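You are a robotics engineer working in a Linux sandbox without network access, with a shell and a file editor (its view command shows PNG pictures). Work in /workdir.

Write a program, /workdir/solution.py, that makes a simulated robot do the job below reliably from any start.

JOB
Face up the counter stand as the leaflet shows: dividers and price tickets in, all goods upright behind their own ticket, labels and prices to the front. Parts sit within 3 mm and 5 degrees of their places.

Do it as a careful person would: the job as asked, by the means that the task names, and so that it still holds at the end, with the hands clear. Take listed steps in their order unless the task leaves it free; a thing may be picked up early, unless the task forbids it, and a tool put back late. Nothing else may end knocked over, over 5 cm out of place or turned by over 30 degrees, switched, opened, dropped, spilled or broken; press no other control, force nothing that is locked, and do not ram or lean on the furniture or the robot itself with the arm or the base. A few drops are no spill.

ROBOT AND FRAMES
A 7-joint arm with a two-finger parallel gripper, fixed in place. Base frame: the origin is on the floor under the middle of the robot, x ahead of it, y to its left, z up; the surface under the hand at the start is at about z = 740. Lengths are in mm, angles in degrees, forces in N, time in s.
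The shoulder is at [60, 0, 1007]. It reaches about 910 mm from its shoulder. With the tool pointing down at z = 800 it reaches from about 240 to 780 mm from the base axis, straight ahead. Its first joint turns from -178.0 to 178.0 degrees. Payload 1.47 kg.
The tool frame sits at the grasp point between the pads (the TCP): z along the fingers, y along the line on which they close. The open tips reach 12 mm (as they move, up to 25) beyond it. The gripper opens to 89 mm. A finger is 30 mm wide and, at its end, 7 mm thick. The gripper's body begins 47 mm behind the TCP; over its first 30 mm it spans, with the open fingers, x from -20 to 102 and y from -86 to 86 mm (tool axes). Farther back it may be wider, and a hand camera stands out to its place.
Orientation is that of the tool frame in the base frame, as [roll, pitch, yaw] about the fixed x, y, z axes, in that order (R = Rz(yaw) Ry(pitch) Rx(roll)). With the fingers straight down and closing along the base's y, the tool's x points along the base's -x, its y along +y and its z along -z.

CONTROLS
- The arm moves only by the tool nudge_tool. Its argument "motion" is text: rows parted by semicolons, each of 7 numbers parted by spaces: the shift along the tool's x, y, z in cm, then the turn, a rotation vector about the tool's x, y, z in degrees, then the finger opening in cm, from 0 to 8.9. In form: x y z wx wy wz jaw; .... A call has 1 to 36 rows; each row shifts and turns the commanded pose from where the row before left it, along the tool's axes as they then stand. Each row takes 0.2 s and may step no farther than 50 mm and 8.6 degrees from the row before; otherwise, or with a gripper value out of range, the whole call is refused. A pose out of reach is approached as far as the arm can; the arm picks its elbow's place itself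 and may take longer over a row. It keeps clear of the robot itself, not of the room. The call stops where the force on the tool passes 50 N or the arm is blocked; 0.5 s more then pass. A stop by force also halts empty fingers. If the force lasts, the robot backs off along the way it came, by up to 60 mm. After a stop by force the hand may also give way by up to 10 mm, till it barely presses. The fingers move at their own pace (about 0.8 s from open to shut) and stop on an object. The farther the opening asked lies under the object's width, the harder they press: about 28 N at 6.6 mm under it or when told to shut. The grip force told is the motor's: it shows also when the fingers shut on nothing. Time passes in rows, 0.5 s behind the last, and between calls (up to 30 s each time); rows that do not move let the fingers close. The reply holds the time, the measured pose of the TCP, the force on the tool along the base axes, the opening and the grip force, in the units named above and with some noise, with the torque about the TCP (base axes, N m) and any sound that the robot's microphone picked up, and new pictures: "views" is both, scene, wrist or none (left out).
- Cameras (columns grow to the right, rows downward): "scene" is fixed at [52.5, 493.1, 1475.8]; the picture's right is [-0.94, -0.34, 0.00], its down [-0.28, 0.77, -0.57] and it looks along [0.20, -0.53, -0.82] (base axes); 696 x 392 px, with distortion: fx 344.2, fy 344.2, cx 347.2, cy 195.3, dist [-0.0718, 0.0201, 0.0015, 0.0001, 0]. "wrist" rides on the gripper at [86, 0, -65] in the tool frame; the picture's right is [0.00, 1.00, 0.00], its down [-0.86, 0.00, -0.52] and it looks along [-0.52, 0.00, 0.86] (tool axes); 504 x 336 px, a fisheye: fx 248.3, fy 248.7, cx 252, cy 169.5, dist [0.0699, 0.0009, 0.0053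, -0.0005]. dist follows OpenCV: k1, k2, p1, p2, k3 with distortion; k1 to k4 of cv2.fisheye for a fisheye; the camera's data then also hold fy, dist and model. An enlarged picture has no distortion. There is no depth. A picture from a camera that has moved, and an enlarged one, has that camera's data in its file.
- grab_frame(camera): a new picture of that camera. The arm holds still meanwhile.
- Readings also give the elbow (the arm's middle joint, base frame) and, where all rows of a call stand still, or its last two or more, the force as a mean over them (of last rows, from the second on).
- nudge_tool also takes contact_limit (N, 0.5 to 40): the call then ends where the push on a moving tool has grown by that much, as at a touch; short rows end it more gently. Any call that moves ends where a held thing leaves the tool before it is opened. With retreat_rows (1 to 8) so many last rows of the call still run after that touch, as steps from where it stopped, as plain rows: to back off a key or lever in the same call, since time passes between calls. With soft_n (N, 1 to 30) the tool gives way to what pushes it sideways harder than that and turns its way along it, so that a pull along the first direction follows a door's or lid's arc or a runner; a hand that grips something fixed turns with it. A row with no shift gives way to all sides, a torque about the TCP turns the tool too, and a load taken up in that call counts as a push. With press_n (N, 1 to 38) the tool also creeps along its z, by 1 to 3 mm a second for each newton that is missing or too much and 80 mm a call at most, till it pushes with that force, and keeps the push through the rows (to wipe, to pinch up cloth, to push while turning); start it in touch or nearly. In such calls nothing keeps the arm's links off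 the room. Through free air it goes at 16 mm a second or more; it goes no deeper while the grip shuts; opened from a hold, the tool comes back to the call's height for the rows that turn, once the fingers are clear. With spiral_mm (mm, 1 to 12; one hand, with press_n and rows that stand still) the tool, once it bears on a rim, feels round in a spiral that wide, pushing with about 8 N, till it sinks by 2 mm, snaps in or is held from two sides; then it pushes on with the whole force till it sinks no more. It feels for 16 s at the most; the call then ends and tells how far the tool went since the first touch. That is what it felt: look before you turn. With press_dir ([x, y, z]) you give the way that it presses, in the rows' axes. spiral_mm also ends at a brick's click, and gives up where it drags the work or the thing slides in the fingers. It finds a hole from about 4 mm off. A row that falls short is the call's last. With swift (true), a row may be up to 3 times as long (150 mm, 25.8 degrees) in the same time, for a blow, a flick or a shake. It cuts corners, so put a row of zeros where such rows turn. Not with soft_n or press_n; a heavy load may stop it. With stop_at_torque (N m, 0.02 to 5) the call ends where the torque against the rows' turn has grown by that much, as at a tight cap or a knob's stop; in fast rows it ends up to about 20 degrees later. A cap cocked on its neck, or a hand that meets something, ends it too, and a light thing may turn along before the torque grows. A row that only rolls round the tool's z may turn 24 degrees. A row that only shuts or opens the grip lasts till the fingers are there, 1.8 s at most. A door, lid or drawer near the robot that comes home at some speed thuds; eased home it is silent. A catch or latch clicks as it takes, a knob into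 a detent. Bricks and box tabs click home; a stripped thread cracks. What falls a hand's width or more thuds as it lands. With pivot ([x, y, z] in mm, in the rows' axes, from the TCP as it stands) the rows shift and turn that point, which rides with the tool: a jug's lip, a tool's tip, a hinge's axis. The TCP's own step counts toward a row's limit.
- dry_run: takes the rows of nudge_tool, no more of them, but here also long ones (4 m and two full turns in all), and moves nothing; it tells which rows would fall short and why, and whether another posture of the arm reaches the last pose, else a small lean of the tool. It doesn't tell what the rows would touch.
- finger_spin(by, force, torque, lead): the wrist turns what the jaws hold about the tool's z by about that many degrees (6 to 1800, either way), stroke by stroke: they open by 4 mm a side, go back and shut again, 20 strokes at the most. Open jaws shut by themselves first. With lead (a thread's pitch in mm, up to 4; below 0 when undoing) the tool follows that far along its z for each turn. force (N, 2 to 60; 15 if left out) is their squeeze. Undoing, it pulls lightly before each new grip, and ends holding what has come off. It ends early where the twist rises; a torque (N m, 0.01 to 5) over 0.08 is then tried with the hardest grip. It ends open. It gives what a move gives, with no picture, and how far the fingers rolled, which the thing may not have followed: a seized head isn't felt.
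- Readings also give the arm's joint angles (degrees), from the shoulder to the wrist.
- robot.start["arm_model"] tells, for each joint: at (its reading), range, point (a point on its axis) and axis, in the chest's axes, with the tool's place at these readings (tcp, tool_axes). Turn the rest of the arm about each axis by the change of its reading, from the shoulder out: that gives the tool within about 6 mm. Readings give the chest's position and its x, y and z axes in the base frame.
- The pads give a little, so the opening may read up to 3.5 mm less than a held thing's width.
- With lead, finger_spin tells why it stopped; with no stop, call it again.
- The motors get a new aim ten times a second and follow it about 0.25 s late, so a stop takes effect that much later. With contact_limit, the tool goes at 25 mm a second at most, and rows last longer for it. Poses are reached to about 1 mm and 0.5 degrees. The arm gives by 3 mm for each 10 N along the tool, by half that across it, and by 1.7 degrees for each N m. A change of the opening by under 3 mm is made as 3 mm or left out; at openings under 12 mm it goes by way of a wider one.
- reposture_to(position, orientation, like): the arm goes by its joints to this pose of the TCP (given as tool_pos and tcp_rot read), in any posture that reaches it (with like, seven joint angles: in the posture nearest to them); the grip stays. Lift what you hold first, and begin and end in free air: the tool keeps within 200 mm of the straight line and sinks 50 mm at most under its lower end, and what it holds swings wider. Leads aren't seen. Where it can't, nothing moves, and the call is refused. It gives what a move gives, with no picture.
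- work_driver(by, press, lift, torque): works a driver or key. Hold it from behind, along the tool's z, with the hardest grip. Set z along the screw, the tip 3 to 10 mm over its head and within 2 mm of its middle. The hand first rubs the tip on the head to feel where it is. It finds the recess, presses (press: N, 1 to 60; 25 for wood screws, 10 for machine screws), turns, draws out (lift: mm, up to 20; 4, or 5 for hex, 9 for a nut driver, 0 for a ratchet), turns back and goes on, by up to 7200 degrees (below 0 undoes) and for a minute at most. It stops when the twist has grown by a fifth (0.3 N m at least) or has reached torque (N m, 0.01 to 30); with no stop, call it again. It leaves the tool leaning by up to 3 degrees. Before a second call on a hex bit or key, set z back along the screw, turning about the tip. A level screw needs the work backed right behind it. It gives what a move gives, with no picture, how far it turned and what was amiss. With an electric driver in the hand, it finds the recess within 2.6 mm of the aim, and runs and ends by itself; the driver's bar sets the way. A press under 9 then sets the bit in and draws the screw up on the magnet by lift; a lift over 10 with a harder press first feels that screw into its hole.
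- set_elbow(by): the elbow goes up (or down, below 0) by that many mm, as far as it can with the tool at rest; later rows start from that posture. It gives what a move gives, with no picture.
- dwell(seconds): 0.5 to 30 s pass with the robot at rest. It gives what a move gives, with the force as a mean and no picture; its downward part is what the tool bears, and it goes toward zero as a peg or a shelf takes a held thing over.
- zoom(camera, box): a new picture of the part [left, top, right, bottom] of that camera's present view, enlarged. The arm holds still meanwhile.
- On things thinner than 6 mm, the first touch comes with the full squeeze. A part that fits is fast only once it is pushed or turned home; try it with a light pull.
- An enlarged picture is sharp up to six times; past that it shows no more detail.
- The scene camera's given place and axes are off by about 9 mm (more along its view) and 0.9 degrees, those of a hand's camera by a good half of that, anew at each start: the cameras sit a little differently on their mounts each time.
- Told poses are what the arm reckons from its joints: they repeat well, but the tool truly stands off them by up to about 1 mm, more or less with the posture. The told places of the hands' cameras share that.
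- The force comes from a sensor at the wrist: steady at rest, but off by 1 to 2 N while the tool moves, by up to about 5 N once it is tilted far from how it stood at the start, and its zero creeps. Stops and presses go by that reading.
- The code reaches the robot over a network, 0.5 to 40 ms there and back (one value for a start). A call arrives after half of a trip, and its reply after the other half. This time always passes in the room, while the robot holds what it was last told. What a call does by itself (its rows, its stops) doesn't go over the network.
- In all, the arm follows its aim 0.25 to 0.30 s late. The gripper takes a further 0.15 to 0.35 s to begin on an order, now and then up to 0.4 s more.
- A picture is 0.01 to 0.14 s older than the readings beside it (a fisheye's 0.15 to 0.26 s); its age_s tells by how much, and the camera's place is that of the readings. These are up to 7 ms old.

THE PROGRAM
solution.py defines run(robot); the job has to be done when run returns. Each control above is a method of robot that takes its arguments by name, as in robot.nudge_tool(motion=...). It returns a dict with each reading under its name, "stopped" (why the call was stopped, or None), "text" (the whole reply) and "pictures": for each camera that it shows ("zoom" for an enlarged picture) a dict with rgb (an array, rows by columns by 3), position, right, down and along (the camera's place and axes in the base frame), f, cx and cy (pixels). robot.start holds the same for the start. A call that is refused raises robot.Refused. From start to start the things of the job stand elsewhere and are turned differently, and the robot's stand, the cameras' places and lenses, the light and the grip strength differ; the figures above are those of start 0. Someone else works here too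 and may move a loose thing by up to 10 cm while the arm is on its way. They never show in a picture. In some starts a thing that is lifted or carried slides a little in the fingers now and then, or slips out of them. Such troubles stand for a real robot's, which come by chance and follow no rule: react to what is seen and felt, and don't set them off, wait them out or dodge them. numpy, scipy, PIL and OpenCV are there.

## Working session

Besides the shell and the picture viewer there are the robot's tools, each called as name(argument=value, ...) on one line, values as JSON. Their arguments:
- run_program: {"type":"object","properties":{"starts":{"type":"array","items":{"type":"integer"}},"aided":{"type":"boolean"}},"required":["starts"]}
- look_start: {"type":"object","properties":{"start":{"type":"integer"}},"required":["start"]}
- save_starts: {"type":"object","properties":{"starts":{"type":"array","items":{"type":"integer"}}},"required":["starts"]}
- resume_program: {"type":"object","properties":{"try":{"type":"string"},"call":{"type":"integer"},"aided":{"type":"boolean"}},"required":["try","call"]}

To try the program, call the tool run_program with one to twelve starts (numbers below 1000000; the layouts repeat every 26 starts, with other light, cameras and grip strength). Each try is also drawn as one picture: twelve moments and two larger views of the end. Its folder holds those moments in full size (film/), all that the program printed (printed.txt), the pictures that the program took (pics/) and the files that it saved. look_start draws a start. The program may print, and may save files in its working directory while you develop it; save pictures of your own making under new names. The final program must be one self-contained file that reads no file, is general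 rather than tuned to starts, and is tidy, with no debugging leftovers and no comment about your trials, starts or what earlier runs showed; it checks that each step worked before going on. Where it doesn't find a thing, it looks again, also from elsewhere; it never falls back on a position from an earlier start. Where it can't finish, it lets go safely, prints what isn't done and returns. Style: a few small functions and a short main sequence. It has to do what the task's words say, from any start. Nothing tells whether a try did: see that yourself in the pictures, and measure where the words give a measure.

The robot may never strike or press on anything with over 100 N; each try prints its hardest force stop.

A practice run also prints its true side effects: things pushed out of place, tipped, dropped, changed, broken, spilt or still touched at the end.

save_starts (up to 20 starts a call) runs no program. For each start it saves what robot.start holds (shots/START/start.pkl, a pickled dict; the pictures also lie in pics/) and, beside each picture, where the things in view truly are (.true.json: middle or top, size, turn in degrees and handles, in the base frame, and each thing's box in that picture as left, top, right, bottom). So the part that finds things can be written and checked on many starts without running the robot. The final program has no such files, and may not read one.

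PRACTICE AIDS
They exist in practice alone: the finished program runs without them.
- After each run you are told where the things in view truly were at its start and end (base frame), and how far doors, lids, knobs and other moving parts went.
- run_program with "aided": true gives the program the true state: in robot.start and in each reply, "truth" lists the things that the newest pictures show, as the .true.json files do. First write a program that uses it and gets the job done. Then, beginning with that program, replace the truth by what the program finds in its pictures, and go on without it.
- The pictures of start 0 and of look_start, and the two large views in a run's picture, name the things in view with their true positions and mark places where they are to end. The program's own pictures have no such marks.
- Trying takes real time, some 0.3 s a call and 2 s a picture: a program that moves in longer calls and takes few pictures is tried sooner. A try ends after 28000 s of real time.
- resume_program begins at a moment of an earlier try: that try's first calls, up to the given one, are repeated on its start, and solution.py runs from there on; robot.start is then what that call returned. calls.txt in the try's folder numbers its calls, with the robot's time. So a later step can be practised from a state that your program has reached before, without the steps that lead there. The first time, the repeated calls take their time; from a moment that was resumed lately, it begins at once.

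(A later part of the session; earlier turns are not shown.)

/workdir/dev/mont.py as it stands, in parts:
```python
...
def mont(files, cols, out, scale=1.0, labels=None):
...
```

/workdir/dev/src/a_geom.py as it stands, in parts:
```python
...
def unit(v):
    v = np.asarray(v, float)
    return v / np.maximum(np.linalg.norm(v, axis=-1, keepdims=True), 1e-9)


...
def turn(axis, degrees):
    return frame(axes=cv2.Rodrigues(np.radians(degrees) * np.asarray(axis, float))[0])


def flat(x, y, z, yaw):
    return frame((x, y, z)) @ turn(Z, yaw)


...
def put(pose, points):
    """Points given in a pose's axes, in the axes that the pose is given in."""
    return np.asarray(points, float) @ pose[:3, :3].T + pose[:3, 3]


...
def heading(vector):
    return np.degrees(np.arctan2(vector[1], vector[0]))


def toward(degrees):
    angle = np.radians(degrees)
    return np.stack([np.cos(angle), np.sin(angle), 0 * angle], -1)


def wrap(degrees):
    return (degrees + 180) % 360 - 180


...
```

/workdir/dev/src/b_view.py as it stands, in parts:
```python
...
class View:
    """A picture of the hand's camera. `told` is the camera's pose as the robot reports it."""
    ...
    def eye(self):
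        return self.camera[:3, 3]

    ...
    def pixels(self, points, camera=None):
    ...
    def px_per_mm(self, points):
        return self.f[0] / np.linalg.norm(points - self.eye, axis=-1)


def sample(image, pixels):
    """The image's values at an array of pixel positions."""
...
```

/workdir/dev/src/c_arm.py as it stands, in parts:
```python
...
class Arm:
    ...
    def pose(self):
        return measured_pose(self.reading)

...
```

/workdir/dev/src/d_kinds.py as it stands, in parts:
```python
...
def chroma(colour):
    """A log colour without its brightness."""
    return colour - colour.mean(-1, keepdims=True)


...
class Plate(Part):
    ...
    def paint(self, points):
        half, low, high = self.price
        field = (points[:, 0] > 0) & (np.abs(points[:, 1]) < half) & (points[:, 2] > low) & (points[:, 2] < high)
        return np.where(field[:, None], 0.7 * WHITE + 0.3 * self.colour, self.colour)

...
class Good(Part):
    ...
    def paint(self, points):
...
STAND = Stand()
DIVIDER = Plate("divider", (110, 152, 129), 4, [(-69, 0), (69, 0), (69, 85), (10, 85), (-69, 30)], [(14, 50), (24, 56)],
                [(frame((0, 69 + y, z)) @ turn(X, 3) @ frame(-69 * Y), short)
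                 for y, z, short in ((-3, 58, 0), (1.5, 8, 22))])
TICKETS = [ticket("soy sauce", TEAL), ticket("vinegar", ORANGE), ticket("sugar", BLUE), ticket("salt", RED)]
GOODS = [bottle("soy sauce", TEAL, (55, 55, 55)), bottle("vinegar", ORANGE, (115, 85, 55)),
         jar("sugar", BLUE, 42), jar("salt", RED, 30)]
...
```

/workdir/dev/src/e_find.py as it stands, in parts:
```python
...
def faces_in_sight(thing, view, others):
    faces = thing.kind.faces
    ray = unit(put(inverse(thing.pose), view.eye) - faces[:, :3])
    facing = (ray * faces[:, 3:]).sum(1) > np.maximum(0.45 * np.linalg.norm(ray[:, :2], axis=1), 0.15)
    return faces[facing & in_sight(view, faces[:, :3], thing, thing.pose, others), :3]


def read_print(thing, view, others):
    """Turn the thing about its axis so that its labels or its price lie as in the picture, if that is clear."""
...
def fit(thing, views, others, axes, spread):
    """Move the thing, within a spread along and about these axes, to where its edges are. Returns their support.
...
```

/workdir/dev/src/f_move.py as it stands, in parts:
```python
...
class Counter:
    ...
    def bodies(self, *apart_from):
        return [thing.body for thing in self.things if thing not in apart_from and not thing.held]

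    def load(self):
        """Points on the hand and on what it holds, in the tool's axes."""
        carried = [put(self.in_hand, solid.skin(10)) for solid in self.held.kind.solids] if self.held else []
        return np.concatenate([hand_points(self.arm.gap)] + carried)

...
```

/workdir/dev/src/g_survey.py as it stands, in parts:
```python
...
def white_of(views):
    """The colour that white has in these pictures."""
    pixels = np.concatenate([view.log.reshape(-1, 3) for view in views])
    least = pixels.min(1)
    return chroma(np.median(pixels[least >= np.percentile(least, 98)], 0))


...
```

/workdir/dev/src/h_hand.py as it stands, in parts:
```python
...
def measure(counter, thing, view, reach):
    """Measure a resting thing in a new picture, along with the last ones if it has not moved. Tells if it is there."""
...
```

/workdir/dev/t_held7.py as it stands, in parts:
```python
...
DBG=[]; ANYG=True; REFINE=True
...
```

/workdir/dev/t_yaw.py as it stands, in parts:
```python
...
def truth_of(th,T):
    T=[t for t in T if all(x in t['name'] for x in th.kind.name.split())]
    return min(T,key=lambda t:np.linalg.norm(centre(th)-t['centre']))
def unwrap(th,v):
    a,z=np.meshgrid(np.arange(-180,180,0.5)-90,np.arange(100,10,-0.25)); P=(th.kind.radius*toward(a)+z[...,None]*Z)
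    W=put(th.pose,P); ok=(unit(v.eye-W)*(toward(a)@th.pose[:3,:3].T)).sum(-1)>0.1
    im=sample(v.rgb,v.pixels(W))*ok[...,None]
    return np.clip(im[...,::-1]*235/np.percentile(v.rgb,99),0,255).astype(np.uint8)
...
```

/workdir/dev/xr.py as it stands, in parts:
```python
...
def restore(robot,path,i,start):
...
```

```bash
cd /workdir/dev; cat mk.sh ed.py sm.py xu.py xr.py xa.py spy.py rec.py evf.py vw.py; ls; ls ../runs | tail -30
```

```text
cd /workdir; cat dev/src/*.py dev/rec.py dev/spy.py dev/evf.py dev/xr.py dev/${1:-x9}.py > solution.py; python -m pyflakes solution.py 2>/dev/null | head; python -c "import ast;ast.parse(open('solution.py').read())"; date
def sub(p,a,b):
    p='/workdir/dev/'+p; s=open(p).read(); assert a in s,(p,a); open(p,'w').write(s.replace(a,b))
def between(p,a,b,new):
    p='/workdir/dev/'+p; s=open(p).read(); i=s.index(a); j=s.index(b,i) if b else len(s); open(p,'w').write(s[:i]+new+s[j:])
# summary of a run's logs
import sys,glob,re
for f in sorted(glob.glob(f'/workdir/runs/{int(sys.argv[1]):03d}_*/log.txt')):
    print('==',f.split('/')[-2]); L=open(f).read().split('\n'); end=next((i for i,l in enumerate(L) if 'LOOK_OVER' in l),None)
    for l in L:
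        if re.search(r'!!|STOP|SOUND|SEARCH|PUT_BACK|LOOK_OVER|SITS.*False|held False|EVAL',l): print(re.sub(r'; the commanded.*|the held thing ','',re.sub(r' +',' ',l))[:140])
_run=run
def run(robot):
    robot=Rec(robot); _R[0]=robot
    try:
        _run(robot)
        if robot.tr: print(_eval(robot.tr)); say(_eval(robot.tr))
    except Exception: print(traceback.format_exc()[-700:])
    robot.save()
# restores the state of a logged moment (development only)
KN={k.name:k for k in [STAND,DIVIDER]+TICKETS+GOODS}
def restore(robot,path,i,start):
    L=pickle.load(open(path,'rb')); s=L[i]['calls'][-1]
    if 'pictures' not in robot.start or 'wrist' not in robot.start['pictures']: robot.start['pictures']=robot.r.grab_frame(camera='wrist')['pictures']
    c=Counter(robot); c.arm.mount=L[0]['mount']; c.in_hand=s['in_hand']
    c.arm.kinematics=Kinematics(L[0].get('start') or pickle.load(open(f'/workdir/shots/{start}/start.pkl','rb'))); c.white=L[0].get('white',c.white)
    c.spots=list(s.get('spots',[])); robot.log[0].update({k:L[0][k] for k in ('mount','white','start') if k in L[0]})
    for name,pose,faced,held,pl,_ in s['things']:
        t=Thing(KN[name],pose); t.faced,t.held,t.place=faced,held,PLACES[pl] if pl is not None else None; c.things.append(t)
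    c.stand=c.things[0]
    if c.held: c.arm.jaw=0; c.held.taken_from=s.get('taken_from')
    return c
def run(robot):
    robot=Rec(robot); _R[0]=robot
    c=restore(robot,'/workdir/runs/032_start60/log.pkl',54,60); arm=c.arm
    f=robot.r.reposture_to
    def g(**k):
        try: r=f(**k); print('ok',np.array(k['like']),np.array(r['joint angles']),np.array(k['position'])); return r
        except robot.Refused as e: print('NO',np.array(k['like']),np.array(k['position'])); raise
    robot.r.reposture_to=g
    print(arm.joints,arm.kinematics.limits.T)
    try: inspect(c,c.of_kind(TICKETS[2])[0])
    except Trouble as t: print(t)
# development only: logs what the program measures beside the truth
_LOG=open('log.txt','w'); _C=[None]; _R=[None]
np.set_printoptions(precision=1,suppress=True,linewidth=200)
def say(*a): print(f'{_R[0].last["clock"]:6.0f} #{_R[0].n:<4d} p{len(_R[0].log)-1:<4d}',*a,file=_LOG,flush=True)
def _centre(th):
    P=np.concatenate([s.hull.points for s in th.kind.solids]); return put(th.pose,(P.min(0)+P.max(0))/2)
def _vs(th):
    T=[t for t in getattr(_R[0],'tr',[]) if all(x in t['name'] for x in th.kind.name.split())]
    if not T: return ''
    t=min(T,key=lambda t:np.linalg.norm(_centre(th)-t['centre'])); yaw=t['yaw']-90*('ticket' in th.kind.name)
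    d=(_centre(th)-t['centre'])@turn(Z,yaw)[:3,:3]
    return f"err {d} yaw {wrap(heading(th.pose[:3,0])-yaw):.1f} tilt {np.degrees(np.arccos(min(1,th.pose[2,2]))):.1f}/{t['tilt']}"
_sup=[]
def _wrap(name,after):
    f=globals()[name]
    def g(*a,**k):
        if name not in ('fit',): _sup.clear()
        if name in ('measure','measure_stand','measure_held'): _snap(name,a,k)
        try: r=f(*a,**k)
        except Trouble as t:
            if name!='fit': say('!!',name,t,_s())
            raise
        after(r,*a); return r
    globals()[name]=g
_vi=View.__init__
def _init(s,*a): _vi(s,*a); s.n=len(_R[0].log)-1
View.__init__=_init
def _snap(name,a,k):
    c=a[0]; things=c.things+[x for x in a if isinstance(x,Thing) and x not in c.things]; args=[('thing',things.index(x)) if isinstance(x,Thing) else ('view',x.n) if isinstance(x,View) else x for x in a[1:]]
    _R[0].log[-1].setdefault('calls',[]).append(dict(name=name,args=args,kw=k,in_hand=c.in_hand,tool=c.arm.pose,joints=c.arm.joints,spots=list(c.spots),taken_from=c.held and (c.held.taken_from[0],None),
        things=[(t.kind.name,t.pose.copy(),t.faced,t.held,PLACES.index(t.place) if t.place else None,[v.n for v in t.views]) for t in things]))
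def _note(th): _R[0].log[-1].setdefault('fits',[]).append((th.kind.name,th.pose.copy(),th.held,th.faced))
def _s(): return ' '.join(f'{x:.2f}' for x in _sup)
_wrap('fit',lambda r,*a:_sup.append(r))
_wrap('measure',lambda r,c,th,*a:(say('  measure',th.kind.name,r,_s(),'faced'*th.faced,_vs(th)),_note(th)))
_wrap('measure_stand',lambda r,c,*a:(say('  stand',_s(),_vs(c.stand)),_note(c.stand)))
_mv=[None]
def _held(r,c,*a):
    th=c.held or _mv[1]; say('  held',_s(),'gap',_R[0].last['finger_gap'],'slid',step_between(np.eye(4),c.in_hand@_mv[0].grip),_vs(th)); _note(th)
_wrap('measure_held',_held)
def _plan(r,c,th,place): _mv[:]=[r,th]; say('PLAN',place.name,'direct' if r.place else 'stage','lean',round(np.degrees(np.arccos(min(1,-r.grip[2,2])))),'side',round(heading(r.grip[:3,0])),'tipz',round(put(r.grip,tip_reach(r.width)*Z)[2]))
_wrap('plan',_plan)
_wrap('lower',lambda r,arm,tool,*a:say('  lower',round(r,1),'off',(arm.pose[:3,3]-tool[:3,3])@tool[:3,:3],step_between(tool,arm.pose)[3:],'F',arm.force,(arm.reading['stopped'] or '')[:60]))
def _sits(r,c,th,place,*a):
    if th.place: say('SITS',place.name,r,step_between(c.stand.pose@place.pose,th.pose))
_wrap('sits',_sits)
def _fromtruth(counter,kinds,views):
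    T=[]
    for p in _R[0].log:
        for t in p['truth'] or []:
            if not any(t['name']==u['name'] and np.linalg.norm(np.subtract(t['centre'],u['centre']))<10 for u in T): T.append(t)
    for kind in kinds:
        for t in T:
            if all(x in t['name'] for x in kind.name.split()):
                P=np.concatenate([s.hull.points for s in kind.solids]); R=turn(Z,t['yaw']-90*('ticket' in kind.name)) if isinstance(kind,Plate) else np.eye(4)
                if t['tilt']>45: R=turn(Z,t['yaw'])@turn(X,90)
                counter.things.append(Thing(kind,frame(np.add(t['centre'],(2,-2,0)))@R@frame(-(P.min(0)+P.max(0))/2)))

for _n in ('take','leave','inspect'): _wrap(_n,lambda *a:None)
_wrap('search',lambda r,c,kind,*a:say('SEARCHED',kind.name,[(t.middle.round(),t.upright) for t in c.of_kind(kind)]))
for _n in ('put_back','search_stand','look_over'): _wrap(_n,lambda r,*a,n=_n:say(n.upper(),r and [p.name for p in PLACES if p not in r]))
def _surveyed(r,c):
    _R[0].log[0]['mount']=c.arm.mount; _R[0].log[0]['white']=c.white; _R[0].log[0]['start']={k:v for k,v in _R[0].start.items() if k!='pictures'}
    say('SURVEY',len(r)); _R[0].log[0]['survey']=[(t.kind.name,t.pose.copy()) for t in r]
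_wrap('survey',_surveyed)
import pickle, time, traceback
class Rec:
    """development wrapper: records pictures and truth"""
    def __init__(s,robot):
        s.r=robot; s.start=robot.start; s.Refused=robot.Refused; s.log=[]; s.last=robot.start; s.tag=''; s.n=0; s.truth={}; s.tr=[]; s.t0=time.time()
        s.note(robot.start)
    def note(s,r):
        if 'finger_gap' in r: s.last=r
        tr=r.get('truth')
        if tr is not None: tr=tr['things'] if isinstance(tr,dict) else tr; s.tr=tr
        for k,p in r.get('pictures',{}).items():
            p=dict(p); p.update(tag=s.tag,truth=tr,gap=s.last['finger_gap'],cam=k,call=s.n,clock=s.last['clock']); s.log.append(p)
    def __getattr__(s,name):
        f=getattr(s.r,name)
        def call(**kw):
            r=f(**kw); s.n+=1; s.note(r)
            if r.get('stopped') and 'changed by as much' not in r['stopped']: say('STOP',name,r['stopped'][:150])
            for l in r['text'].split('\n'):
                if 'sound' in l.lower() or 'heard' in l.lower(): say('SOUND',l[:150])
            return r
        return call
    def save(s):
        import cv2
        for p in s.log:
            if 'rgb' in p: p['jpg']=cv2.imencode('.png',p.pop('rgb'))[1]
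        pickle.dump(s.log,open('log.pkl','wb'))
def _eval(T):
    S=next(t for t in T if 'stand' in t['name']); best=None
    for dy in np.arange(-.5,.51,.1):
        P=flat(*S['centre'][:2],740,S['yaw']+dy); rows=[]
        for pl in PLACES:
            C=np.concatenate([s.hull.points for s in pl.kind.solids]); g=put(P@pl.pose,(C.min(0)+C.max(0))/2)
            ts=[t for t in T if all(x in t['name'] for x in pl.kind.name.split())]
            if not ts: rows.append((999,0,pl.name)); continue
            t=min(ts,key=lambda t:np.linalg.norm(g-t['centre'])); rows.append((np.linalg.norm(g-t['centre']),max(abs(wrap(t['yaw']-S['yaw']-dy)),t.get('tilt',0)),pl.name))
        c=sum(min(r[0],4)**2 for r in rows)
        if best is None or c<best[0]: best=c,rows
    rows=best[1]
    return f"EVAL worst {max(r[0] for r in rows):.1f} mm {max(r[1] for r in rows):.1f} deg; "+', '.join(f'{n} {d:.1f}/{a:.0f}' for d,a,n in rows if d>2.2 or a>3.5)
# python vw.py run start p1 p2 ... : pictures with the fitted edges
from dl import *
KN={k.name:k for k in [STAND,DIVIDER]+TICKETS+GOODS}
def things_of(p):
    out={}
    for name,pose,held,faced in p.get('fits',[]):
        th=Thing(KN[name],pose); th.held,th.faced=held,faced; out[name]=th
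    return list(out.values())
def overlay(L,i,k=1.25):
    p=L[i]; v=View(p,L[0].get('mount',np.eye(4)),round(p['gap'])); T=things_of(p); im=draw(v,np.zeros((0,3)),k=k)
    for th in T:
        E=edges_in_sight(th,[o.body for o in T if o is not th],v,th.pose)
        for u in v.pixels(put(th.pose,E[:,:3])): cv2.circle(im,tuple(int(round(((c+.5)*k-.5)*16)) for c in u),12,(0,0,255) if th.kind is STAND else (255,0,255),-1,cv2.LINE_AA,4)
    return im
if __name__=='__main__':
    L=load(int(sys.argv[1]),sys.argv[2]); I=list(map(int,sys.argv[3:])); n=len(I)
    mont([overlay(L,i,1.25 if n<7 else 0.95) for i in I],min(n,3) if n<7 else 4,'/workdir/dev/a.png',1,I)
a.png
b.png
base.py
dl.py
ed.py
evf.py
m1.py
m2.py
m3.py
m4.py
m5.py
m6.py
m7.py
m8.py
m_scene0.png
m_wrist0.png
m_wrist1.png
mk.sh
mont.py
o1.txt
o2.txt
rec.py
rect.py
sm.py
spy.py
src
src_old
src_v21
t2.py
t_cal2.py
t_dbg.py
t_f2.py
t_find.py
t_held.py
t_held2.py
t_held3.py
t_held4.py
t_held5.py
t_held6.py
t_held7.py
t_held8.py
t_hue.py
t_hv.py
t_map.py
t_model.py
t_plan.py
t_rob.py
t_rob2.py
t_self.py
t_slide.py
t_st.py
t_sv.py
t_white.py
t_yaw.py
t_yaw2.py
t_yaw3.py
t_yaw4.py
t_yaw5.py
tab.py
truth.json
v1.py
vw.py
x1.py
x2.py
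x3.py
x4.py
x5.py
x6.py
x7.py
x8.py
x9.py
xa.py
xr.py
xu.py
018_start27
019_start27
020_start27
021_start27
022_start27
023_start27
023_start30
024_start27
024_start30
024_start31
025_start30
026_start30
028_start30
029_start27
029_start30
030_start30
030_start31
030_start32
030_start33
031_start104
031_start105
031_start107
031_start112
032_start52
032_start53
032_start55
032_start60
032_start61
032_start62
034_start60
```

```bash
cd /workdir/dev; cat t_yaw.py t_yaw5.py t_plan.py t_slide.py; cat t_find.py | head -60
```

```text
from t_held import *
def restore(L,i,k=0):
    s=L[i]['calls'][k]; M=L[0]['mount']
    class C(Counter):
        def __init__(s): pass
    c=C(); c.things=[]; c.in_hand=s['in_hand']; c.spots=[]
    class A: pass
    c.arm=A(); c.arm.pose=s['tool']
    V=lambda n:View(L[n],M,round(L[n]['gap']))
    for name,pose,faced,held,pl,vs_ in s['things']:
        t=Thing(KN[name],pose.copy()); t.faced,t.held,t.place=faced,held,PLACES[pl] if pl is not None else None; t.vn=vs_; c.things.append(t)
    c.stand=c.things[0]
    args=[c.things[a[1]] if isinstance(a,tuple) and a[0]=='thing' else V(a[1]) if isinstance(a,tuple) and a[0]=='view' else a for a in s['args']]
    return c,s['name'],args,s['kw']
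def truth_of(th,T):
    T=[t for t in T if all(x in t['name'] for x in th.kind.name.split())]
    return min(T,key=lambda t:np.linalg.norm(centre(th)-t['centre']))
def unwrap(th,v):
    a,z=np.meshgrid(np.arange(-180,180,0.5)-90,np.arange(100,10,-0.25)); P=(th.kind.radius*toward(a)+z[...,None]*Z)
    W=put(th.pose,P); ok=(unit(v.eye-W)*(toward(a)@th.pose[:3,:3].T)).sum(-1)>0.1
    im=sample(v.rgb,v.pixels(W))*ok[...,None]
    return np.clip(im[...,::-1]*235/np.percentile(v.rgb,99),0,255).astype(np.uint8)
if __name__=='__main__':
    L=load(24,30); ims=[]; lab=[]
    for i in range(len(L)):
        if 'calls' in L[i] and L[i]['calls'][0]['name']=='measure':
            c,name,args,kw=restore(L,i); th=args[0]
            if isinstance(th.kind,Good) and th.place and len(ims)<9:
                t=truth_of(th,L[i]['truth']); f=[x for x in L[i]['fits'] if x[0]==th.kind.name][-1][1]
                th.pose=flat(*f[:3,3],t['yaw']); ims.append(unwrap(th,args[1])); lab.append(i)
    mont(ims,3,'/workdir/dev/a.png',0.85,lab)
from t_yaw2 import *
import re
src=open('/workdir/dev/src/e_find.py').read(); src=src[src.index('def read_print'):src.index('def fit(')]
src=src.replace("    if scores.max() >","    DBG[:]=[scores.max(),scores[np.abs(wrap(turns - best)) > 75].max()]\n    if scores.max() >"); DBG=[0,0]; exec(src)
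for run,start in eval(sys.argv[1]):
    L=load(run,start)
    for i in range(len(L)):
        for k,s in enumerate(L[i].get('calls',[])):
            if s['name']=='measure' and s['args'][2]==8 and 'divider' not in s['things'][s['args'][0][1]][0]:
                c,name,(th,view,reach),kw=restore(L,i,k); t=truth_of(th,L[i]['truth']); th.faced=False; DBG[:]=0,0
                y=t['yaw']-90*('ticket' in th.kind.name)
                if not measure(c,th,view,8): print(start,i,th.kind.name,'not measured'); break
                read_print(th,view,c.bodies(th)); e0=wrap(heading(th.pose[:3,0])-y); ok=th.faced and measure(c,th,view,2)
                e=wrap(heading(th.pose[:3,0])-y); st=truth_of(c.stand,L[i]['truth']); d=(centre(th)-t['centre'])-(centre(c.stand)-st['centre'])*bool(th.place)
                side=wrap(heading(view.eye-th.middle)-t['yaw']+90)
                if len(sys.argv)>2 or not ok or abs(e)>2 or np.hypot(*d[:2])>1.5 or DBG[0]-DBG[1]<0.15: print(start,f'p{i:<4d}{th.kind.name:17s}',('in' if th.place else '  '),f'{side:5.0f} {DBG[0]:.2f} {DBG[1]:.2f}',ok,f'{e0:.0f} {e:.1f}',d)
                break
# offline planner check on true layouts
from t_find import *
class R: Refused=Exception
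def counter_for(s):
    r=R(); r.start=pickle.load(open(f'/workdir/shots/{s}/start.pkl','rb')); return Counter(r)
def setup(T,c):
    c.stand.pose=true_thing(STAND,match(STAND,T)[0]).pose; c.things=[c.stand]
    for k,n in KINDS[1:]:
        for t in match(k,T):
            th=true_thing(k,t)
            if not th.upright: th.pose=th.pose@turn(Z,180*(th.pose[2,1]<0))
            c.things.append(th)
if __name__=='__main__':
  for r,s in SETS[int(sys.argv[1])::2]:
    T=truths(load(r,s)); c=counter_for(0); setup(T,c); o=f'{s}:'; t0=time.time()
    for place in PLACES:
        goal=c.stand.pose@place.pose
        for _ in range(3):
            th=min((t for t in c.of_kind(place.kind) if t.place in (None,place)),key=lambda t:np.linalg.norm(t.middle-goal[:3,3])+500*(not t.upright))
            try: m=plan(c,th,place)
            except Trouble: o+=' FAIL('+place.name+')'; th.pose=goal; th.place=place; break
            g=goal if m.place else m.goal; G=[Grip(m.grip,m.width,0)]
            a,b=awkwardness(c,th,th.pose,G)[0],awkwardness(c,th,g,G)[0]
            o+=f' {"" if m.place else "S"}{np.degrees(np.arccos(-m.grip[2,2])):.0f}:{a:.0f}+{b:.0f}'
            if isinstance(th.kind,Good) and th.upright: c.spots.append(th.pose[:3,3])
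            th.pose=g; th.place=m.place
            if m.place: break
    print(o,f'{time.time()-t0:.0f}s',flush=True)
# true slides in the fingers, from logs
import sys,re,glob
import numpy as np
for f in sorted(sum([glob.glob(f'/workdir/runs/{r}*/log.txt') for r in sys.argv[1:]],[])):
    out=[]; name=''; seq=[]
    def flush():
        if seq and (max(x for x in seq if not isinstance(x,str))>2.2 or any(isinstance(x,str) for x in seq)): out.append(f'{name}:'+','.join(x if isinstance(x,str) else f'{x:.0f}' for x in seq))
    n=0
    for l in open(f):
        if 'PLAN' in l: flush(); name=' '.join(l.split('PLAN')[1].split()[:-7])[:14]; seq=[]; n+=1
        m=re.search(r'held (\w+).*slid \[(.*?)\] err \[(.*?)\]',l)
        if m: s=list(map(float,m[2].split())); e=list(map(float,m[3].split())); seq.append(np.hypot(s[0],s[2])*np.sign(s[2])+(e[2] if 'stage' not in name else 0))
        if 'left the tool' in l and 'STOP' in l: seq.append('DROP-'+l.split('STOP')[1].split()[0][:3])
    flush(); print(f.split('/')[-2],n,' | '.join(out))
from dl import *
import m4
KINDS=[(STAND,1)]+[(k,2) for k in GOODS[::-1]]+[(DIVIDER,3)]+[(k,1) for k in TICKETS]
SETS=[(13,s) for s in (14,2,4,21,7,20)]+[(14,s) for s in (26,27,29,31,32,35,36,37)]
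def truths(L):
    T=[]
    for p in L:
        for t in p['truth'] or []:
            if not any(t['name']==u['name'] and np.linalg.norm(np.subtract(t['centre'],u['centre']))<10 for u in T): T.append(t)
    return T
def match(kind,T):
    w=kind.name.split(); return [t for t in T if all(x in t['name'] for x in w)]
def centre(th):
    P=np.concatenate([s.hull.points for s in th.kind.solids]); return put(th.pose,(P.min(0)+P.max(0))/2)
def true_thing(kind,t):
    P=np.concatenate([s.hull.points for s in kind.solids]); c=(P.min(0)+P.max(0))/2
    R=turn(Z,t['yaw']-90*('ticket' in kind.name))
    if t['tilt']>45: R=turn(Z,t['yaw'])@turn(X,90)
    return Thing(kind,frame(t['centre'])@R@frame(-c))
def data(r,s):
    L=load(r,s); f=f'/tmp/mount_{r}_{s}.npy'
    if 'mount' in L[0]: M=L[0]['mount']
    elif os.path.exists(f): M=np.load(f)
    else: M=m4.calib(L)[0]; np.save(f,M)
    W=lambda *tags,M=M:[View(p,M,89) for p in L if p['tag'] in tags]
    return W,truths(L),white_of(W('survey'))
def report(kind,n,V,T,white,known):
    t0=time.time()
    alike = [thing.body for thing in known if unit(chroma(thing.kind.colour)) @ unit(chroma(kind.colour)) > 0.93]
    maps=[(v,colour_map(v,kind,white,alike)) for v in V]
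    G=list(itertools.islice(guesses(kind,kind.rests[:1] if 'jar' in kind.name else kind.rests,maps),5+3*n)); t1=time.time(); s=''; best={}
    for sc,g in G:
        th=Thing(kind,g); sup=measure_resting(th,V,[k.body for k in known],8,read=False); tt=match(kind,T)
        d=[np.linalg.norm(centre(th)-t['centre']) for t in tt]; j=int(np.argmin(d))
        s+=f' {sc*100:.0f}/{sup*100:.0f}'+('' if th.upright else 'L')+(f'[{j}:{d[j]:.0f}]' if d[j]<20 else '')
        if d[j]<20 and sc*sup**2>best.get(j,(0,))[0]: best[j]=(sc*sup**2,th)
    known+=[b[1] for b in best.values()]
    print(f'{kind.name[:12]:12s} {t1-t0:.0f}+{time.time()-t1:.0f}s',s)
if __name__=='__main__':
  for r,s in SETS:
    W,T,white=data(r,s); print(s,white,end=' ')
    report(STAND,1,W('survey',M=np.eye(4)),T,white,[])
```

```bash
cd /workdir/dev; export OMP_NUM_THREADS=1 OPENBLAS_NUM_THREADS=1; cat t_yaw2.py | head -30; cat dl.py; time python t_yaw5.py "[(32,61)]" 2>&1 | tail -40
```

```text
from t_yaw import *
import collections
def cases(runs):
    for run,start in runs:
        L=load(run,start)
        for i in range(len(L)):
            for k,s in enumerate(L[i].get('calls',[])):
                if s['name']=='measure' and ('jar' in s['things'][s['args'][0][1]][0] or 'bottle' in s['things'][s['args'][0][1]][0]) and s['args'][2]==8:
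                    yield run,start,L,i,k; break
def look(c,th,view):
    if measure(c,th,view,8):
        read_print(th,view,c.bodies(th))
        return th.faced and measure(c,th,view,2)
if __name__=='__main__':
  for run,start,L,i,k in cases(eval(sys.argv[1])):
    out=''
    for dy,faced in ((0,True),(-20,True),(12,True),(100,False)):
        c,name,(th,view,reach),kw=restore(L,i,k); t=truth_of(th,L[i]['truth'])
        if t['tilt']>45: out='lying'; break
        th.pose=flat(*th.pose[:3,3],t['yaw']+dy); th.faced=faced
        ok=look(c,th,view); d=(centre(th)-t['centre'])
        out+=f" | {str(ok)[:1]} {wrap(heading(th.pose[:3,0])-t['yaw']):6.1f} {np.hypot(*d[:2]):.1f}"
    side=wrap(heading(view.eye-th.middle)-t['yaw']+90)
    print(start,f'p{i:<4d}{th.kind.name:17s}',('in ' if th.place else '   '),f'{side:5.0f}',out)
import glob,pickle,sys,os,time,json
for _f in sorted(glob.glob('/workdir/dev/src/*.py')):
    exec(compile(open(_f).read(),_f,'exec'))
from mont import mont,load,bgr
np.set_printoptions(precision=2,suppress=True,linewidth=170)
def draw(v,P,col=(0,0,255),im=None,k=2):
    if im is None:
        im=np.clip(v.rgb[...,::-1]*235/np.percentile(v.rgb,99),0,255).astype(np.uint8)
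        im=cv2.resize(im,None,fx=k,fy=k,interpolation=cv2.INTER_CUBIC)
    if len(P):
        uv=v.pixels(P) if P.shape[1]==3 else P
        for u in uv:
            if np.abs(u).max()<5000: cv2.circle(im,tuple(int(round(((c+.5)*k-.5)*16)) for c in u),18,col,-1,cv2.LINE_AA,4)
    return im
_vi=View.__init__
def _init(self,p,m,g): _vi(self,p,m,g); self.rgb=p['rgb'].astype(np.float32)
View.__init__=_init
61 p487 soy sauce bottle       121 0.37 0.17 True -4 -3.6 [ 5.8  6.1 -4.9]
61 p488 soy sauce bottle       -31 0.84 0.53 True 1 0.7 [-2.3 -1.3 -4.4]
61 p489 soy sauce bottle       -32 0.89 0.53 True 1 0.5 [-2.2 -0.8 -4.3]
61 p490 soy sauce bottle       -32 0.89 0.53 True 1 0.6 [-2.1 -0.9 -4.4]
61 p491 soy sauce bottle       -32 0.79 0.55 True 1 0.5 [-3.4 -0.3 -4.6]
61 p492 soy sauce bottle       -32 0.90 0.53 True 0 0.1 [-3.  -0.7 -5.5]
61 p493 soy sauce bottle       -32 0.89 0.53 True 0 0.2 [-3.  -0.8 -6. ]
61 p494 soy sauce bottle       -32 0.89 0.53 True 0 0.1 [-3.  -0.9 -6.5]
61 495 soy sauce bottle not measured
61 p496 soy sauce bottle       121 0.40 0.20 False -4 -3.8 [ 5.5  6.3 -4.1]
61 p497 soy sauce bottle      -130 0.34 0.13 True 4 3.3 [-0.7  8.8 -3.5]
61 p501 soy sauce bottle       -31 0.88 0.54 True 1 0.2 [-3.2 -0.9 -7.8]
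61 502 soy sauce bottle not measured
61 p503 soy sauce bottle       121 0.37 0.16 True -4 -3.7 [ 5.9  6.3 -4.8]
61 p504 soy sauce bottle       -31 0.79 0.54 True 0 0.7 [-2.9 -1.4 -5.3]
61 p505 soy sauce bottle       -32 0.89 0.53 True 1 0.5 [-2.3 -0.9 -4.7]
61 p506 soy sauce bottle       -32 0.82 0.55 True 1 0.5 [-2.2 -1.  -4.4]
61 p522 vinegar bottle    in   -17 0.53 0.36 True 5 7.5 [ 0.5  0.3 -0.5]
61 p576 salt jar               156 0.84 0.41 True 2 2.0 [-0.7  0.5 -0.1]
61 p577 salt jar               157 0.84 0.41 True 2 2.0 [-0.7  0.1 -0.6]
61 p579 salt jar               156 0.84 0.41 True 2 2.3 [-0.6 -0.2 -0.5]
61 p582 salt jar               156 0.86 0.42 True 2 2.0 [-0.7  0.2  0.3]
61 p583 salt jar               156 0.84 0.41 True 2 2.1 [-0.4  0.1 -0.2]
61 p585 salt jar               157 0.86 0.42 True 2 2.0 [-0.5  0.2  0. ]
61 p587 salt jar               157 0.85 0.41 True 2 2.1 [-0.3  0.2 -0.2]
61 p588 soy sauce bottle       -32 0.89 0.53 True 1 0.5 [-2.2 -0.9 -4.3]
61 p589 soy sauce bottle       -32 0.90 0.53 True 1 0.5 [-2.3 -1.1 -4.3]
61 p590 soy sauce bottle       -32 0.89 0.53 True 1 0.5 [-2.3 -1.  -4.4]
61 p591 soy sauce bottle       -32 0.90 0.53 True 0 0.1 [-2.8 -0.8 -5.4]
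61 p592 soy sauce bottle       -32 0.89 0.53 True 0 0.1 [-2.9 -0.7 -6. ]
61 p593 soy sauce bottle       -33 0.89 0.53 True 0 0.6 [-3.5 -0.6 -6.5]
61 p594 soy sauce bottle       -31 0.75 0.55 True 1 0.6 [-3.  -0.9 -6.2]
61 p595 soy sauce bottle       -32 0.89 0.54 True 0 0.2 [-3.1 -0.6 -6.6]
61 596 soy sauce bottle not measured
61 p597 soy sauce bottle       121 0.40 0.19 True -4 -3.7 [ 5.1  5.9 -4.1]
61 p598 soy sauce bottle       -31 0.85 0.53 True 1 1.0 [-1.9 -0.2 -3.4]
61 p599 soy sauce bottle       -32 0.86 0.55 True 1 0.5 [-2.1 -0.9 -3.9]
61 p600 soy sauce bottle       -32 0.84 0.55 True 1 0.6 [-2.  -0.9 -3.9]
61 p601 soy sauce bottle       -32 0.89 0.53 True 1 0.5 [-2.1 -0.9 -3.8]
61 p602 soy sauce bottle       -32 0.89 0.53 True 1 0.5 [-2.1 -0.8 -4. ]
real	0m38.777s
user	0m37.258s
sys	0m1.455s
```

```bash
cd /workdir/dev; export OMP_NUM_THREADS=1 OPENBLAS_NUM_THREADS=1; sed -n 1,400p ../runs/032_start61/log.txt | grep -n -E "p2[4-6][0-9] |p34[5-9] " | cut -c1-170 | head -50; cat > t_rp.py <<'E'
from t_yaw2 import *
src=open('/workdir/dev/src/e_find.py').read(); src=src[src.index('def read_print'):src.index('def fit(')]
src=src.replace("    if scores.max() >","    DBG[:]=[scores,points]\n    if scores.max() >"); DBG=[0,0]; exec(src)
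L=load(int(sys.argv[1]),int(sys.argv[2])); ims=[]
for i in map(int,sys.argv[3:]):
    c,name,(th,view,reach),kw=restore(L,i,0); t=truth_of(th,L[i]['truth']); th.faced=False
    measure(c,th,view,8); th.pose=flat(*th.pose[:3,3],t['yaw']); P0=th.pose.copy()
    read_print(th,view,c.bodies(th)); print(i,th.kind.name,len(DBG[1]),'side',wrap(heading(view.eye-th.middle)-t['yaw']+90).round(),'elev',np.degrees(np.arcsin(unit(view.eye-th.middle)[2])).round(),np.roll(DBG[0],30)[:61:3])
    th.pose=P0; u=unwrap(th,view); ims.append(u)
    a,z=np.meshgrid(np.arange(-180,180,0.5)-90,np.arange(100,10,-0.25)); P=(th.kind.radius*toward(a)+z[...,None]*Z)
    m=np.exp(th.kind.paint(P.reshape(-1,3))).reshape(a.shape+(3,))[...,::-1].astype(np.uint8).copy()
    for p in DBG[1]: cv2.circle(m,(int((wrap(heading(p)+90)+180)*2),int((100-p[2])*4)),1,(0,0,0),-1)
    ims.append(m)
mont(ims,2,'/workdir/dev/a.png',0.9)
E
python t_rp.py 32 61 254 348 261
```

```text
254 vinegar bottle 1665 side -14.0 elev 48.0 [0.3 0.4 0.4 0.5 0.6 0.5 0.5 0.5 0.5 0.5 0.5 0.5 0.5 0.5 0.5 0.5 0.4 0.2 0.2 0.1 0.1]
348 soy sauce bottle 1665 side -15.0 elev 49.0 [0.3 0.4 0.5 0.5 0.6 0.5 0.5 0.5 0.5 0.6 0.6 0.5 0.5 0.5 0.5 0.4 0.3 0.2 0.1 0.  0. ]
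261 vinegar bottle 1665 side -72.0 elev 48.0 [ 0.2  0.2  0.2  0.1  0.1  0.1  0.2  0.2  0.2  0.4  0.6  0.4  0.2  0.1  0.1  0.1  0.1  0.2  0.1 -0.   0. ]
```

View /workdir/dev/a.png

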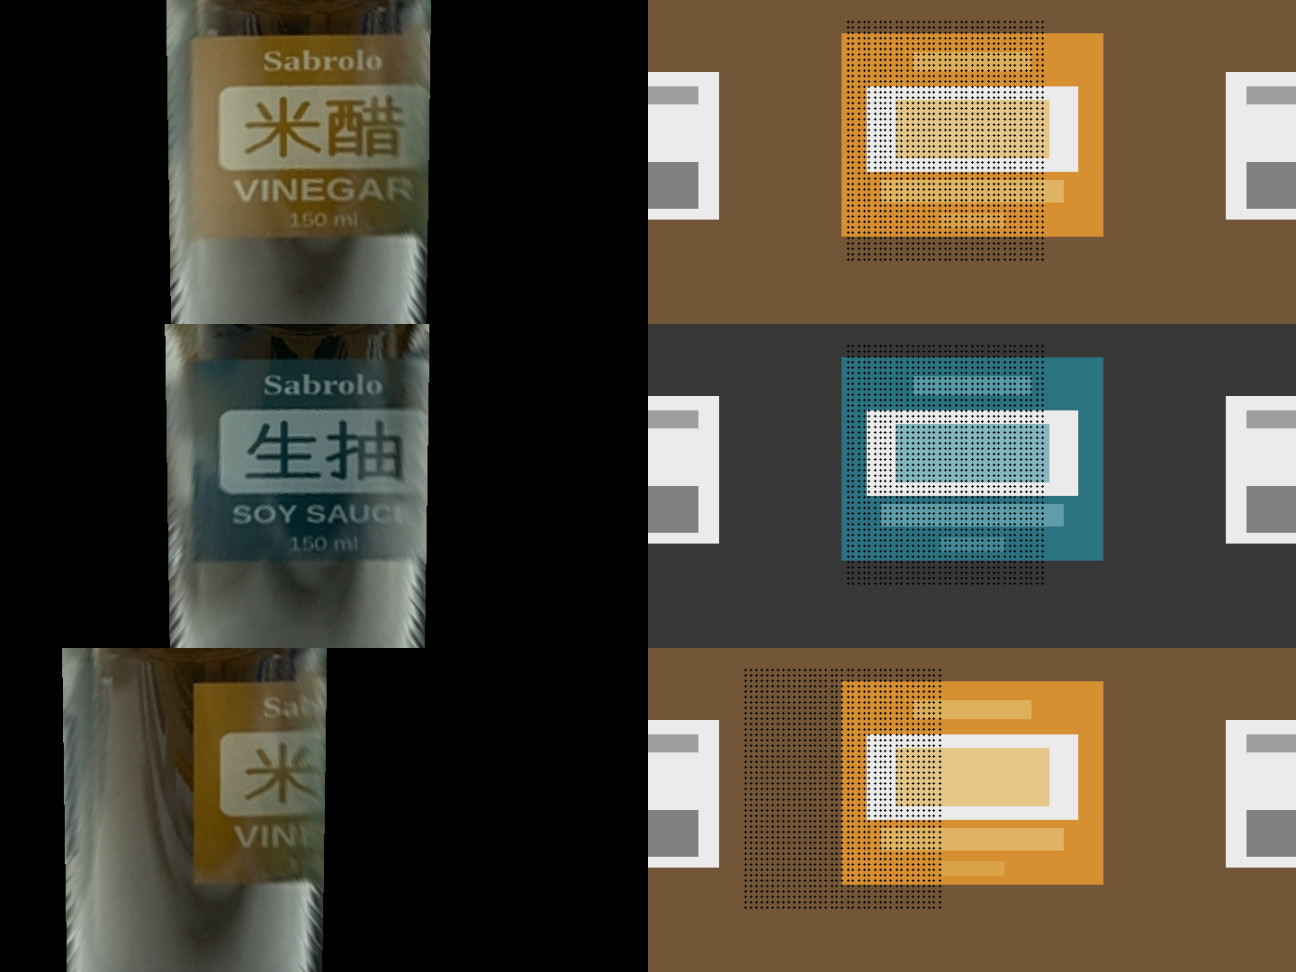

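```bash
cd /workdir/dev; export OMP_NUM_THREADS=1 OPENBLAS_NUM_THREADS=1; ls ../runs/*/log.pkl | wc -l; cat > t_rp2.py <<'E'
# cache samples for read_print
from t_yaw2 import *
out=[]
for f in sorted(glob.glob('/workdir/runs/0[23]*/log.pkl'))[int(sys.argv[1])::2]:
    run,start=map(int,f.split('/')[-2].split('_start'))
    try: L=load(run,start)
    except Exception as e: continue
    if 'mount' not in L[0]: continue
    seen=set()
    for i in range(len(L)):
        for k,s in enumerate(L[i].get('calls',[])):
            if s['name']=='measure' and s['args'][2]==8 and 'divider' not in s['things'][s['args'][0][1]][0] and L[i]['truth']:
                try:
                    c,name,(th,view,reach),kw=restore(L,i,k); t=truth_of(th,L[i]['truth'])
                except Exception: break
                key=(th.kind.name,tuple(t['centre']),t['yaw'],tuple((view.eye/15).round()))
                if key in seen or t['tilt']>3 or not th.upright: break
                seen.add(key); th.faced=False
                if not measure(c,th,view,8): break
                if isinstance(th.kind,Good): th.pose=flat(*th.pose[:3,3],t['yaw'])
                elif abs(wrap(heading(th.pose[:3,0])-t['yaw']+90))>90: th.pose=th.pose@turn(Z,180)
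                points=faces_in_sight(th,view,c.bodies(th))
                if len(points)<120: break
                blurred = cv2.GaussianBlur(view.log, (0, 0), 0.7 * view.px_per_mm(th.middle))
                out.append(dict(id=(run,start,i),kind=th.kind.name,points=points,colours=sample(blurred, view.pixels(put(th.pose, points))),placed=bool(th.place),side=wrap(heading(view.eye-th.middle)-t['yaw']+90)))
                break
pickle.dump(out,open(f'/tmp/rp{sys.argv[1]}.pkl','wb')); print(len(out))
E
(python t_rp2.py 0 & python t_rp2.py 1; wait)
```

```text
52
216Traceback (most recent call last):
  File "/workdir/dev/t_rp2.py", line 8, in <module>
    if 'mount' not in L[0]: continue
                      ~^^^
IndexError: list index out of range
```

```bash
cd /workdir/dev; export OMP_NUM_THREADS=1 OPENBLAS_NUM_THREADS=1; sed -i "s/if 'mount' not in L\[0\]/if not L or 'mount' not in L[0]/" t_rp2.py; ls -la /tmp/rp*.pkl; python t_rp2.py 0 & python t_rp2.py 1; wait
cat > t_rp3.py <<'E'
from dl import *
KN={k.name:k for k in [STAND,DIVIDER]+TICKETS+GOODS}
D=pickle.load(open('/tmp/rp0.pkl','rb'))+pickle.load(open('/tmp/rp1.pkl','rb'))
for d in D:
    k=KN[d['kind']]; d['turns']=np.array(k.turns); d['paint']=np.array([k.paint(put(turn(Z,-a),d['points'])) for a in k.turns])
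def score(d,mode,w=0.85):
    points=d['points']; k=KN[d['kind']]
    columns = np.unique(points[:, :2].round(1), axis=0, return_inverse=True)[1].ravel()
    m=np.ones(len(points))
    if mode>=1 and isinstance(k,Good): m=((points[:,2]>k.labels[0][0]+1)&(points[:,2]<k.labels[0][1]-1))*1.0
    def contrasts(colours):
        light = colours.mean(1)
        light = m*(light-(np.bincount(columns, light*m) / np.maximum(np.bincount(columns,m),1))[columns])
        ch=chroma(colours - colours.mean(0))
        if mode==2: ch=chroma(colours - colours[m>0].mean(0))*m[:,None]
        values = np.r_[light, w * ch.ravel()]
        return values / np.sqrt(values @ values + 0.05 ** 2 * len(light))
    seen=contrasts(d['colours'])
    return np.array([seen@contrasts(p) for p in d['paint']])
if __name__=='__main__':
  for mode,w in ((0,.85),(1,.85),(1,0.6),(1,1.2),(2,.85),(2,.6)):
    R=[]
    for d in D:
        if 'ticket' in d['kind']: continue
        s=score(d,mode,w); T=d['turns']; best=T[s.argmax()]
        R.append((wrap(best),s.max(),s.max()-s[np.abs(wrap(T-best))>75].max(),s.max()-s[np.abs(wrap(T-best))>25].max(),d['placed'],'jar' in d['kind']))
    R=np.array(R); e=np.abs(R[:,0]); ok=(R[:,1]>0.25)&(R[:,2]>0.08)
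    print(mode,w,len(R),'read',ok.sum(),'err>7',(ok&(e>7)).sum(),'>13',(ok&(e>13)).sum(),'placed margin25 pct',np.percentile(R[R[:,4]>0,3],(0,5,25,50)),'loose',np.percentile(R[R[:,4]==0,3],(0,5,25,50)),'top',np.percentile(R[:,1],(0,5,25,50)), R[ok&(e>7),0])
E
python t_rp3.py
```

```text
-rw-r--r-- 1 agent agent 9137166 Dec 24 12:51 /tmp/rp0.pkl
138
216
0 0.85 240 read 223 err>7 11 >13 9 placed margin25 pct [0.   0.01 0.05 0.1 ] loose [0.   0.01 0.09 0.14] top [0.17 0.31 0.53 0.61] [ 66.  -9. -12. -15. -57. -54. -57. -57. -51. -51. -54.]
1 0.85 240 read 215 err>7 6 >13 3 placed margin25 pct [0.   0.01 0.08 0.13] loose [0.   0.01 0.09 0.15] top [0.19 0.34 0.53 0.62] [ -9. -12. -15. -54. -54.   9.]
1 0.6 240 read 216 err>7 4 >13 2 placed margin25 pct [0.01 0.03 0.09 0.13] loose [0.   0.   0.07 0.15] top [0.2  0.33 0.56 0.63] [ -9. -12. -15. -66.]
1 1.2 240 read 219 err>7 14 >13 9 placed margin25 pct [0.   0.01 0.06 0.13] loose [0.   0.02 0.09 0.18] top [0.18 0.34 0.52 0.62] [-12.  -9. -57.  -9. -12. -15. -54. -54. -54.  21. -57.   9. -54. -57.]
2 0.85 240 read 214 err>7 6 >13 3 placed margin25 pct [0.   0.02 0.09 0.16] loose [0.   0.01 0.08 0.17] top [0.2  0.35 0.55 0.62] [ -9. -12. -15. -54. -54.   9.]
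2 0.6 240 read 215 err>7 4 >13 2 placed margin25 pct [0.   0.03 0.1  0.15] loose [0.   0.   0.06 0.16] top [0.22 0.34 0.57 0.63] [ -9. -12. -15. -66.]
```

```bash
cd /workdir/dev; export OMP_NUM_THREADS=1 OPENBLAS_NUM_THREADS=1; cat > t_rp4.py <<'E'
from t_rp3 import *
if not os.path.exists('/tmp/whites.pkl'):
    W={}
    for run,start in {d['id'][:2] for d in D}:
        L=load(run,start); W[run,start]=L[0]['white'] if 'white' in L[0] else white_of([View(p,np.eye(4),89) for p in L[:6] if p['cam']=='wrist'])
    pickle.dump(W,open('/tmp/whites.pkl','wb'))
W=pickle.load(open('/tmp/whites.pkl','rb'))
def score(d,mode,w,keep):
    points=d['points']; k=KN[d['kind']]
    columns = np.unique(points[:, :2].round(1), axis=0, return_inverse=True)[1].ravel()
    m=np.ones(len(points))
    if mode>=1 and isinstance(k,Good): m=((points[:,2]>k.labels[0][0]+1)&(points[:,2]<k.labels[0][1]-1))*1.0
    def contrasts(colours):
        light = colours.mean(1)
        light = m*(light-(np.bincount(columns, light*m) / np.maximum(np.bincount(columns,m),1))[columns])
        ch=chroma(colours - (1-keep)*colours.mean(0))
        if mode==2: ch=chroma(colours - (1-keep)*colours[m>0].mean(0))*m[:,None]
        values = np.r_[light, w * ch.ravel()]
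        return values / np.sqrt(values @ values + 0.05 ** 2 * len(light))
    seen=contrasts(d['colours']-W[d['id'][:2]])
    return np.array([seen@contrasts(p) for p in d['paint']])
if __name__=='__main__':
  for mode,w,keep in ((2,.6,0),(2,.6,.3),(2,.6,.6),(2,.6,1),(2,.85,.3),(2,.85,.6),(2,.4,1),(1,.6,.5)):
    R=[]
    for d in D:
        if 'ticket' in d['kind']: continue
        s=score(d,mode,w,keep); T=d['turns']; best=T[s.argmax()]
        R.append((wrap(best),s.max(),s.max()-s[np.abs(wrap(T-best))>75].max(),s.max()-s[np.abs(wrap(T-best))>25].max(),d['placed'],'jar' in d['kind']))
    R=np.array(R); e=np.abs(R[:,0]); ok=(R[:,1]>0.25)&(R[:,2]>0.08)
    print(mode,w,keep,len(R),'read',ok.sum(),'err>7',(ok&(e>7)).sum(),'>13',(ok&(e>13)).sum(),'placed margin25 pct',np.percentile(R[R[:,4]>0,3],(0,5,25,50)),'loose',np.percentile(R[R[:,4]==0,3],(0,5,25,50)),'top',np.percentile(R[:,1],(0,5,25,50)), R[ok&(e>7),0], R[ok&(e>7),3])
E
python t_rp4.py
```

```text
2 0.6 0 240 read 215 err>7 4 >13 2 placed margin25 pct [0.   0.03 0.1  0.15] loose [0.   0.   0.06 0.16] top [0.22 0.34 0.57 0.63] [ -9. -12. -15. -66.] [0.01 0.   0.01 0.  ]
2 0.6 0.3 240 read 218 err>7 3 >13 1 placed margin25 pct [0.01 0.02 0.09 0.14] loose [0.   0.   0.06 0.15] top [0.2  0.34 0.59 0.65] [ -9. -12. -15.] [0.01 0.   0.01]
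2 0.6 0.6 240 read 218 err>7 3 >13 3 placed margin25 pct [0.   0.01 0.08 0.12] loose [0.   0.   0.07 0.13] top [0.2  0.36 0.62 0.69] [30. 30. 66.] [0.   0.   0.09]
2 0.6 1 240 read 200 err>7 3 >13 3 placed margin25 pct [0.   0.   0.06 0.09] loose [0.   0.   0.06 0.11] top [0.19 0.33 0.67 0.75] [ 30.  30. 159.] [0. 0. 0.]
2 0.85 0.3 240 read 217 err>7 6 >13 3 placed margin25 pct [0.   0.01 0.08 0.15] loose [0.   0.01 0.08 0.15] top [0.2  0.35 0.59 0.64] [ -9. -12. -15. -54. -54.   9.] [0.   0.   0.01 0.   0.   0.05]
2 0.85 0.6 240 read 210 err>7 6 >13 5 placed margin25 pct [0.   0.01 0.06 0.12] loose [0.   0.01 0.07 0.14] top [0.19 0.36 0.64 0.7 ] [ 30.  30. -54. 153.   9. 159.] [0.   0.   0.   0.01 0.05 0.  ]
2 0.4 1 240 read 213 err>7 3 >13 3 placed margin25 pct [0.01 0.03 0.08 0.1 ] loose [0.   0.   0.06 0.12] top [0.17 0.36 0.64 0.72] [30. 30. 66.] [0.   0.   0.08]
1 0.6 0.5 240 read 222 err>7 5 >13 4 placed margin25 pct [0.   0.01 0.08 0.12] loose [0.   0.   0.07 0.13] top [0.19 0.34 0.6  0.66] [ 30.  30.  66. -12. -15.] [0.   0.   0.08 0.   0.01]
```

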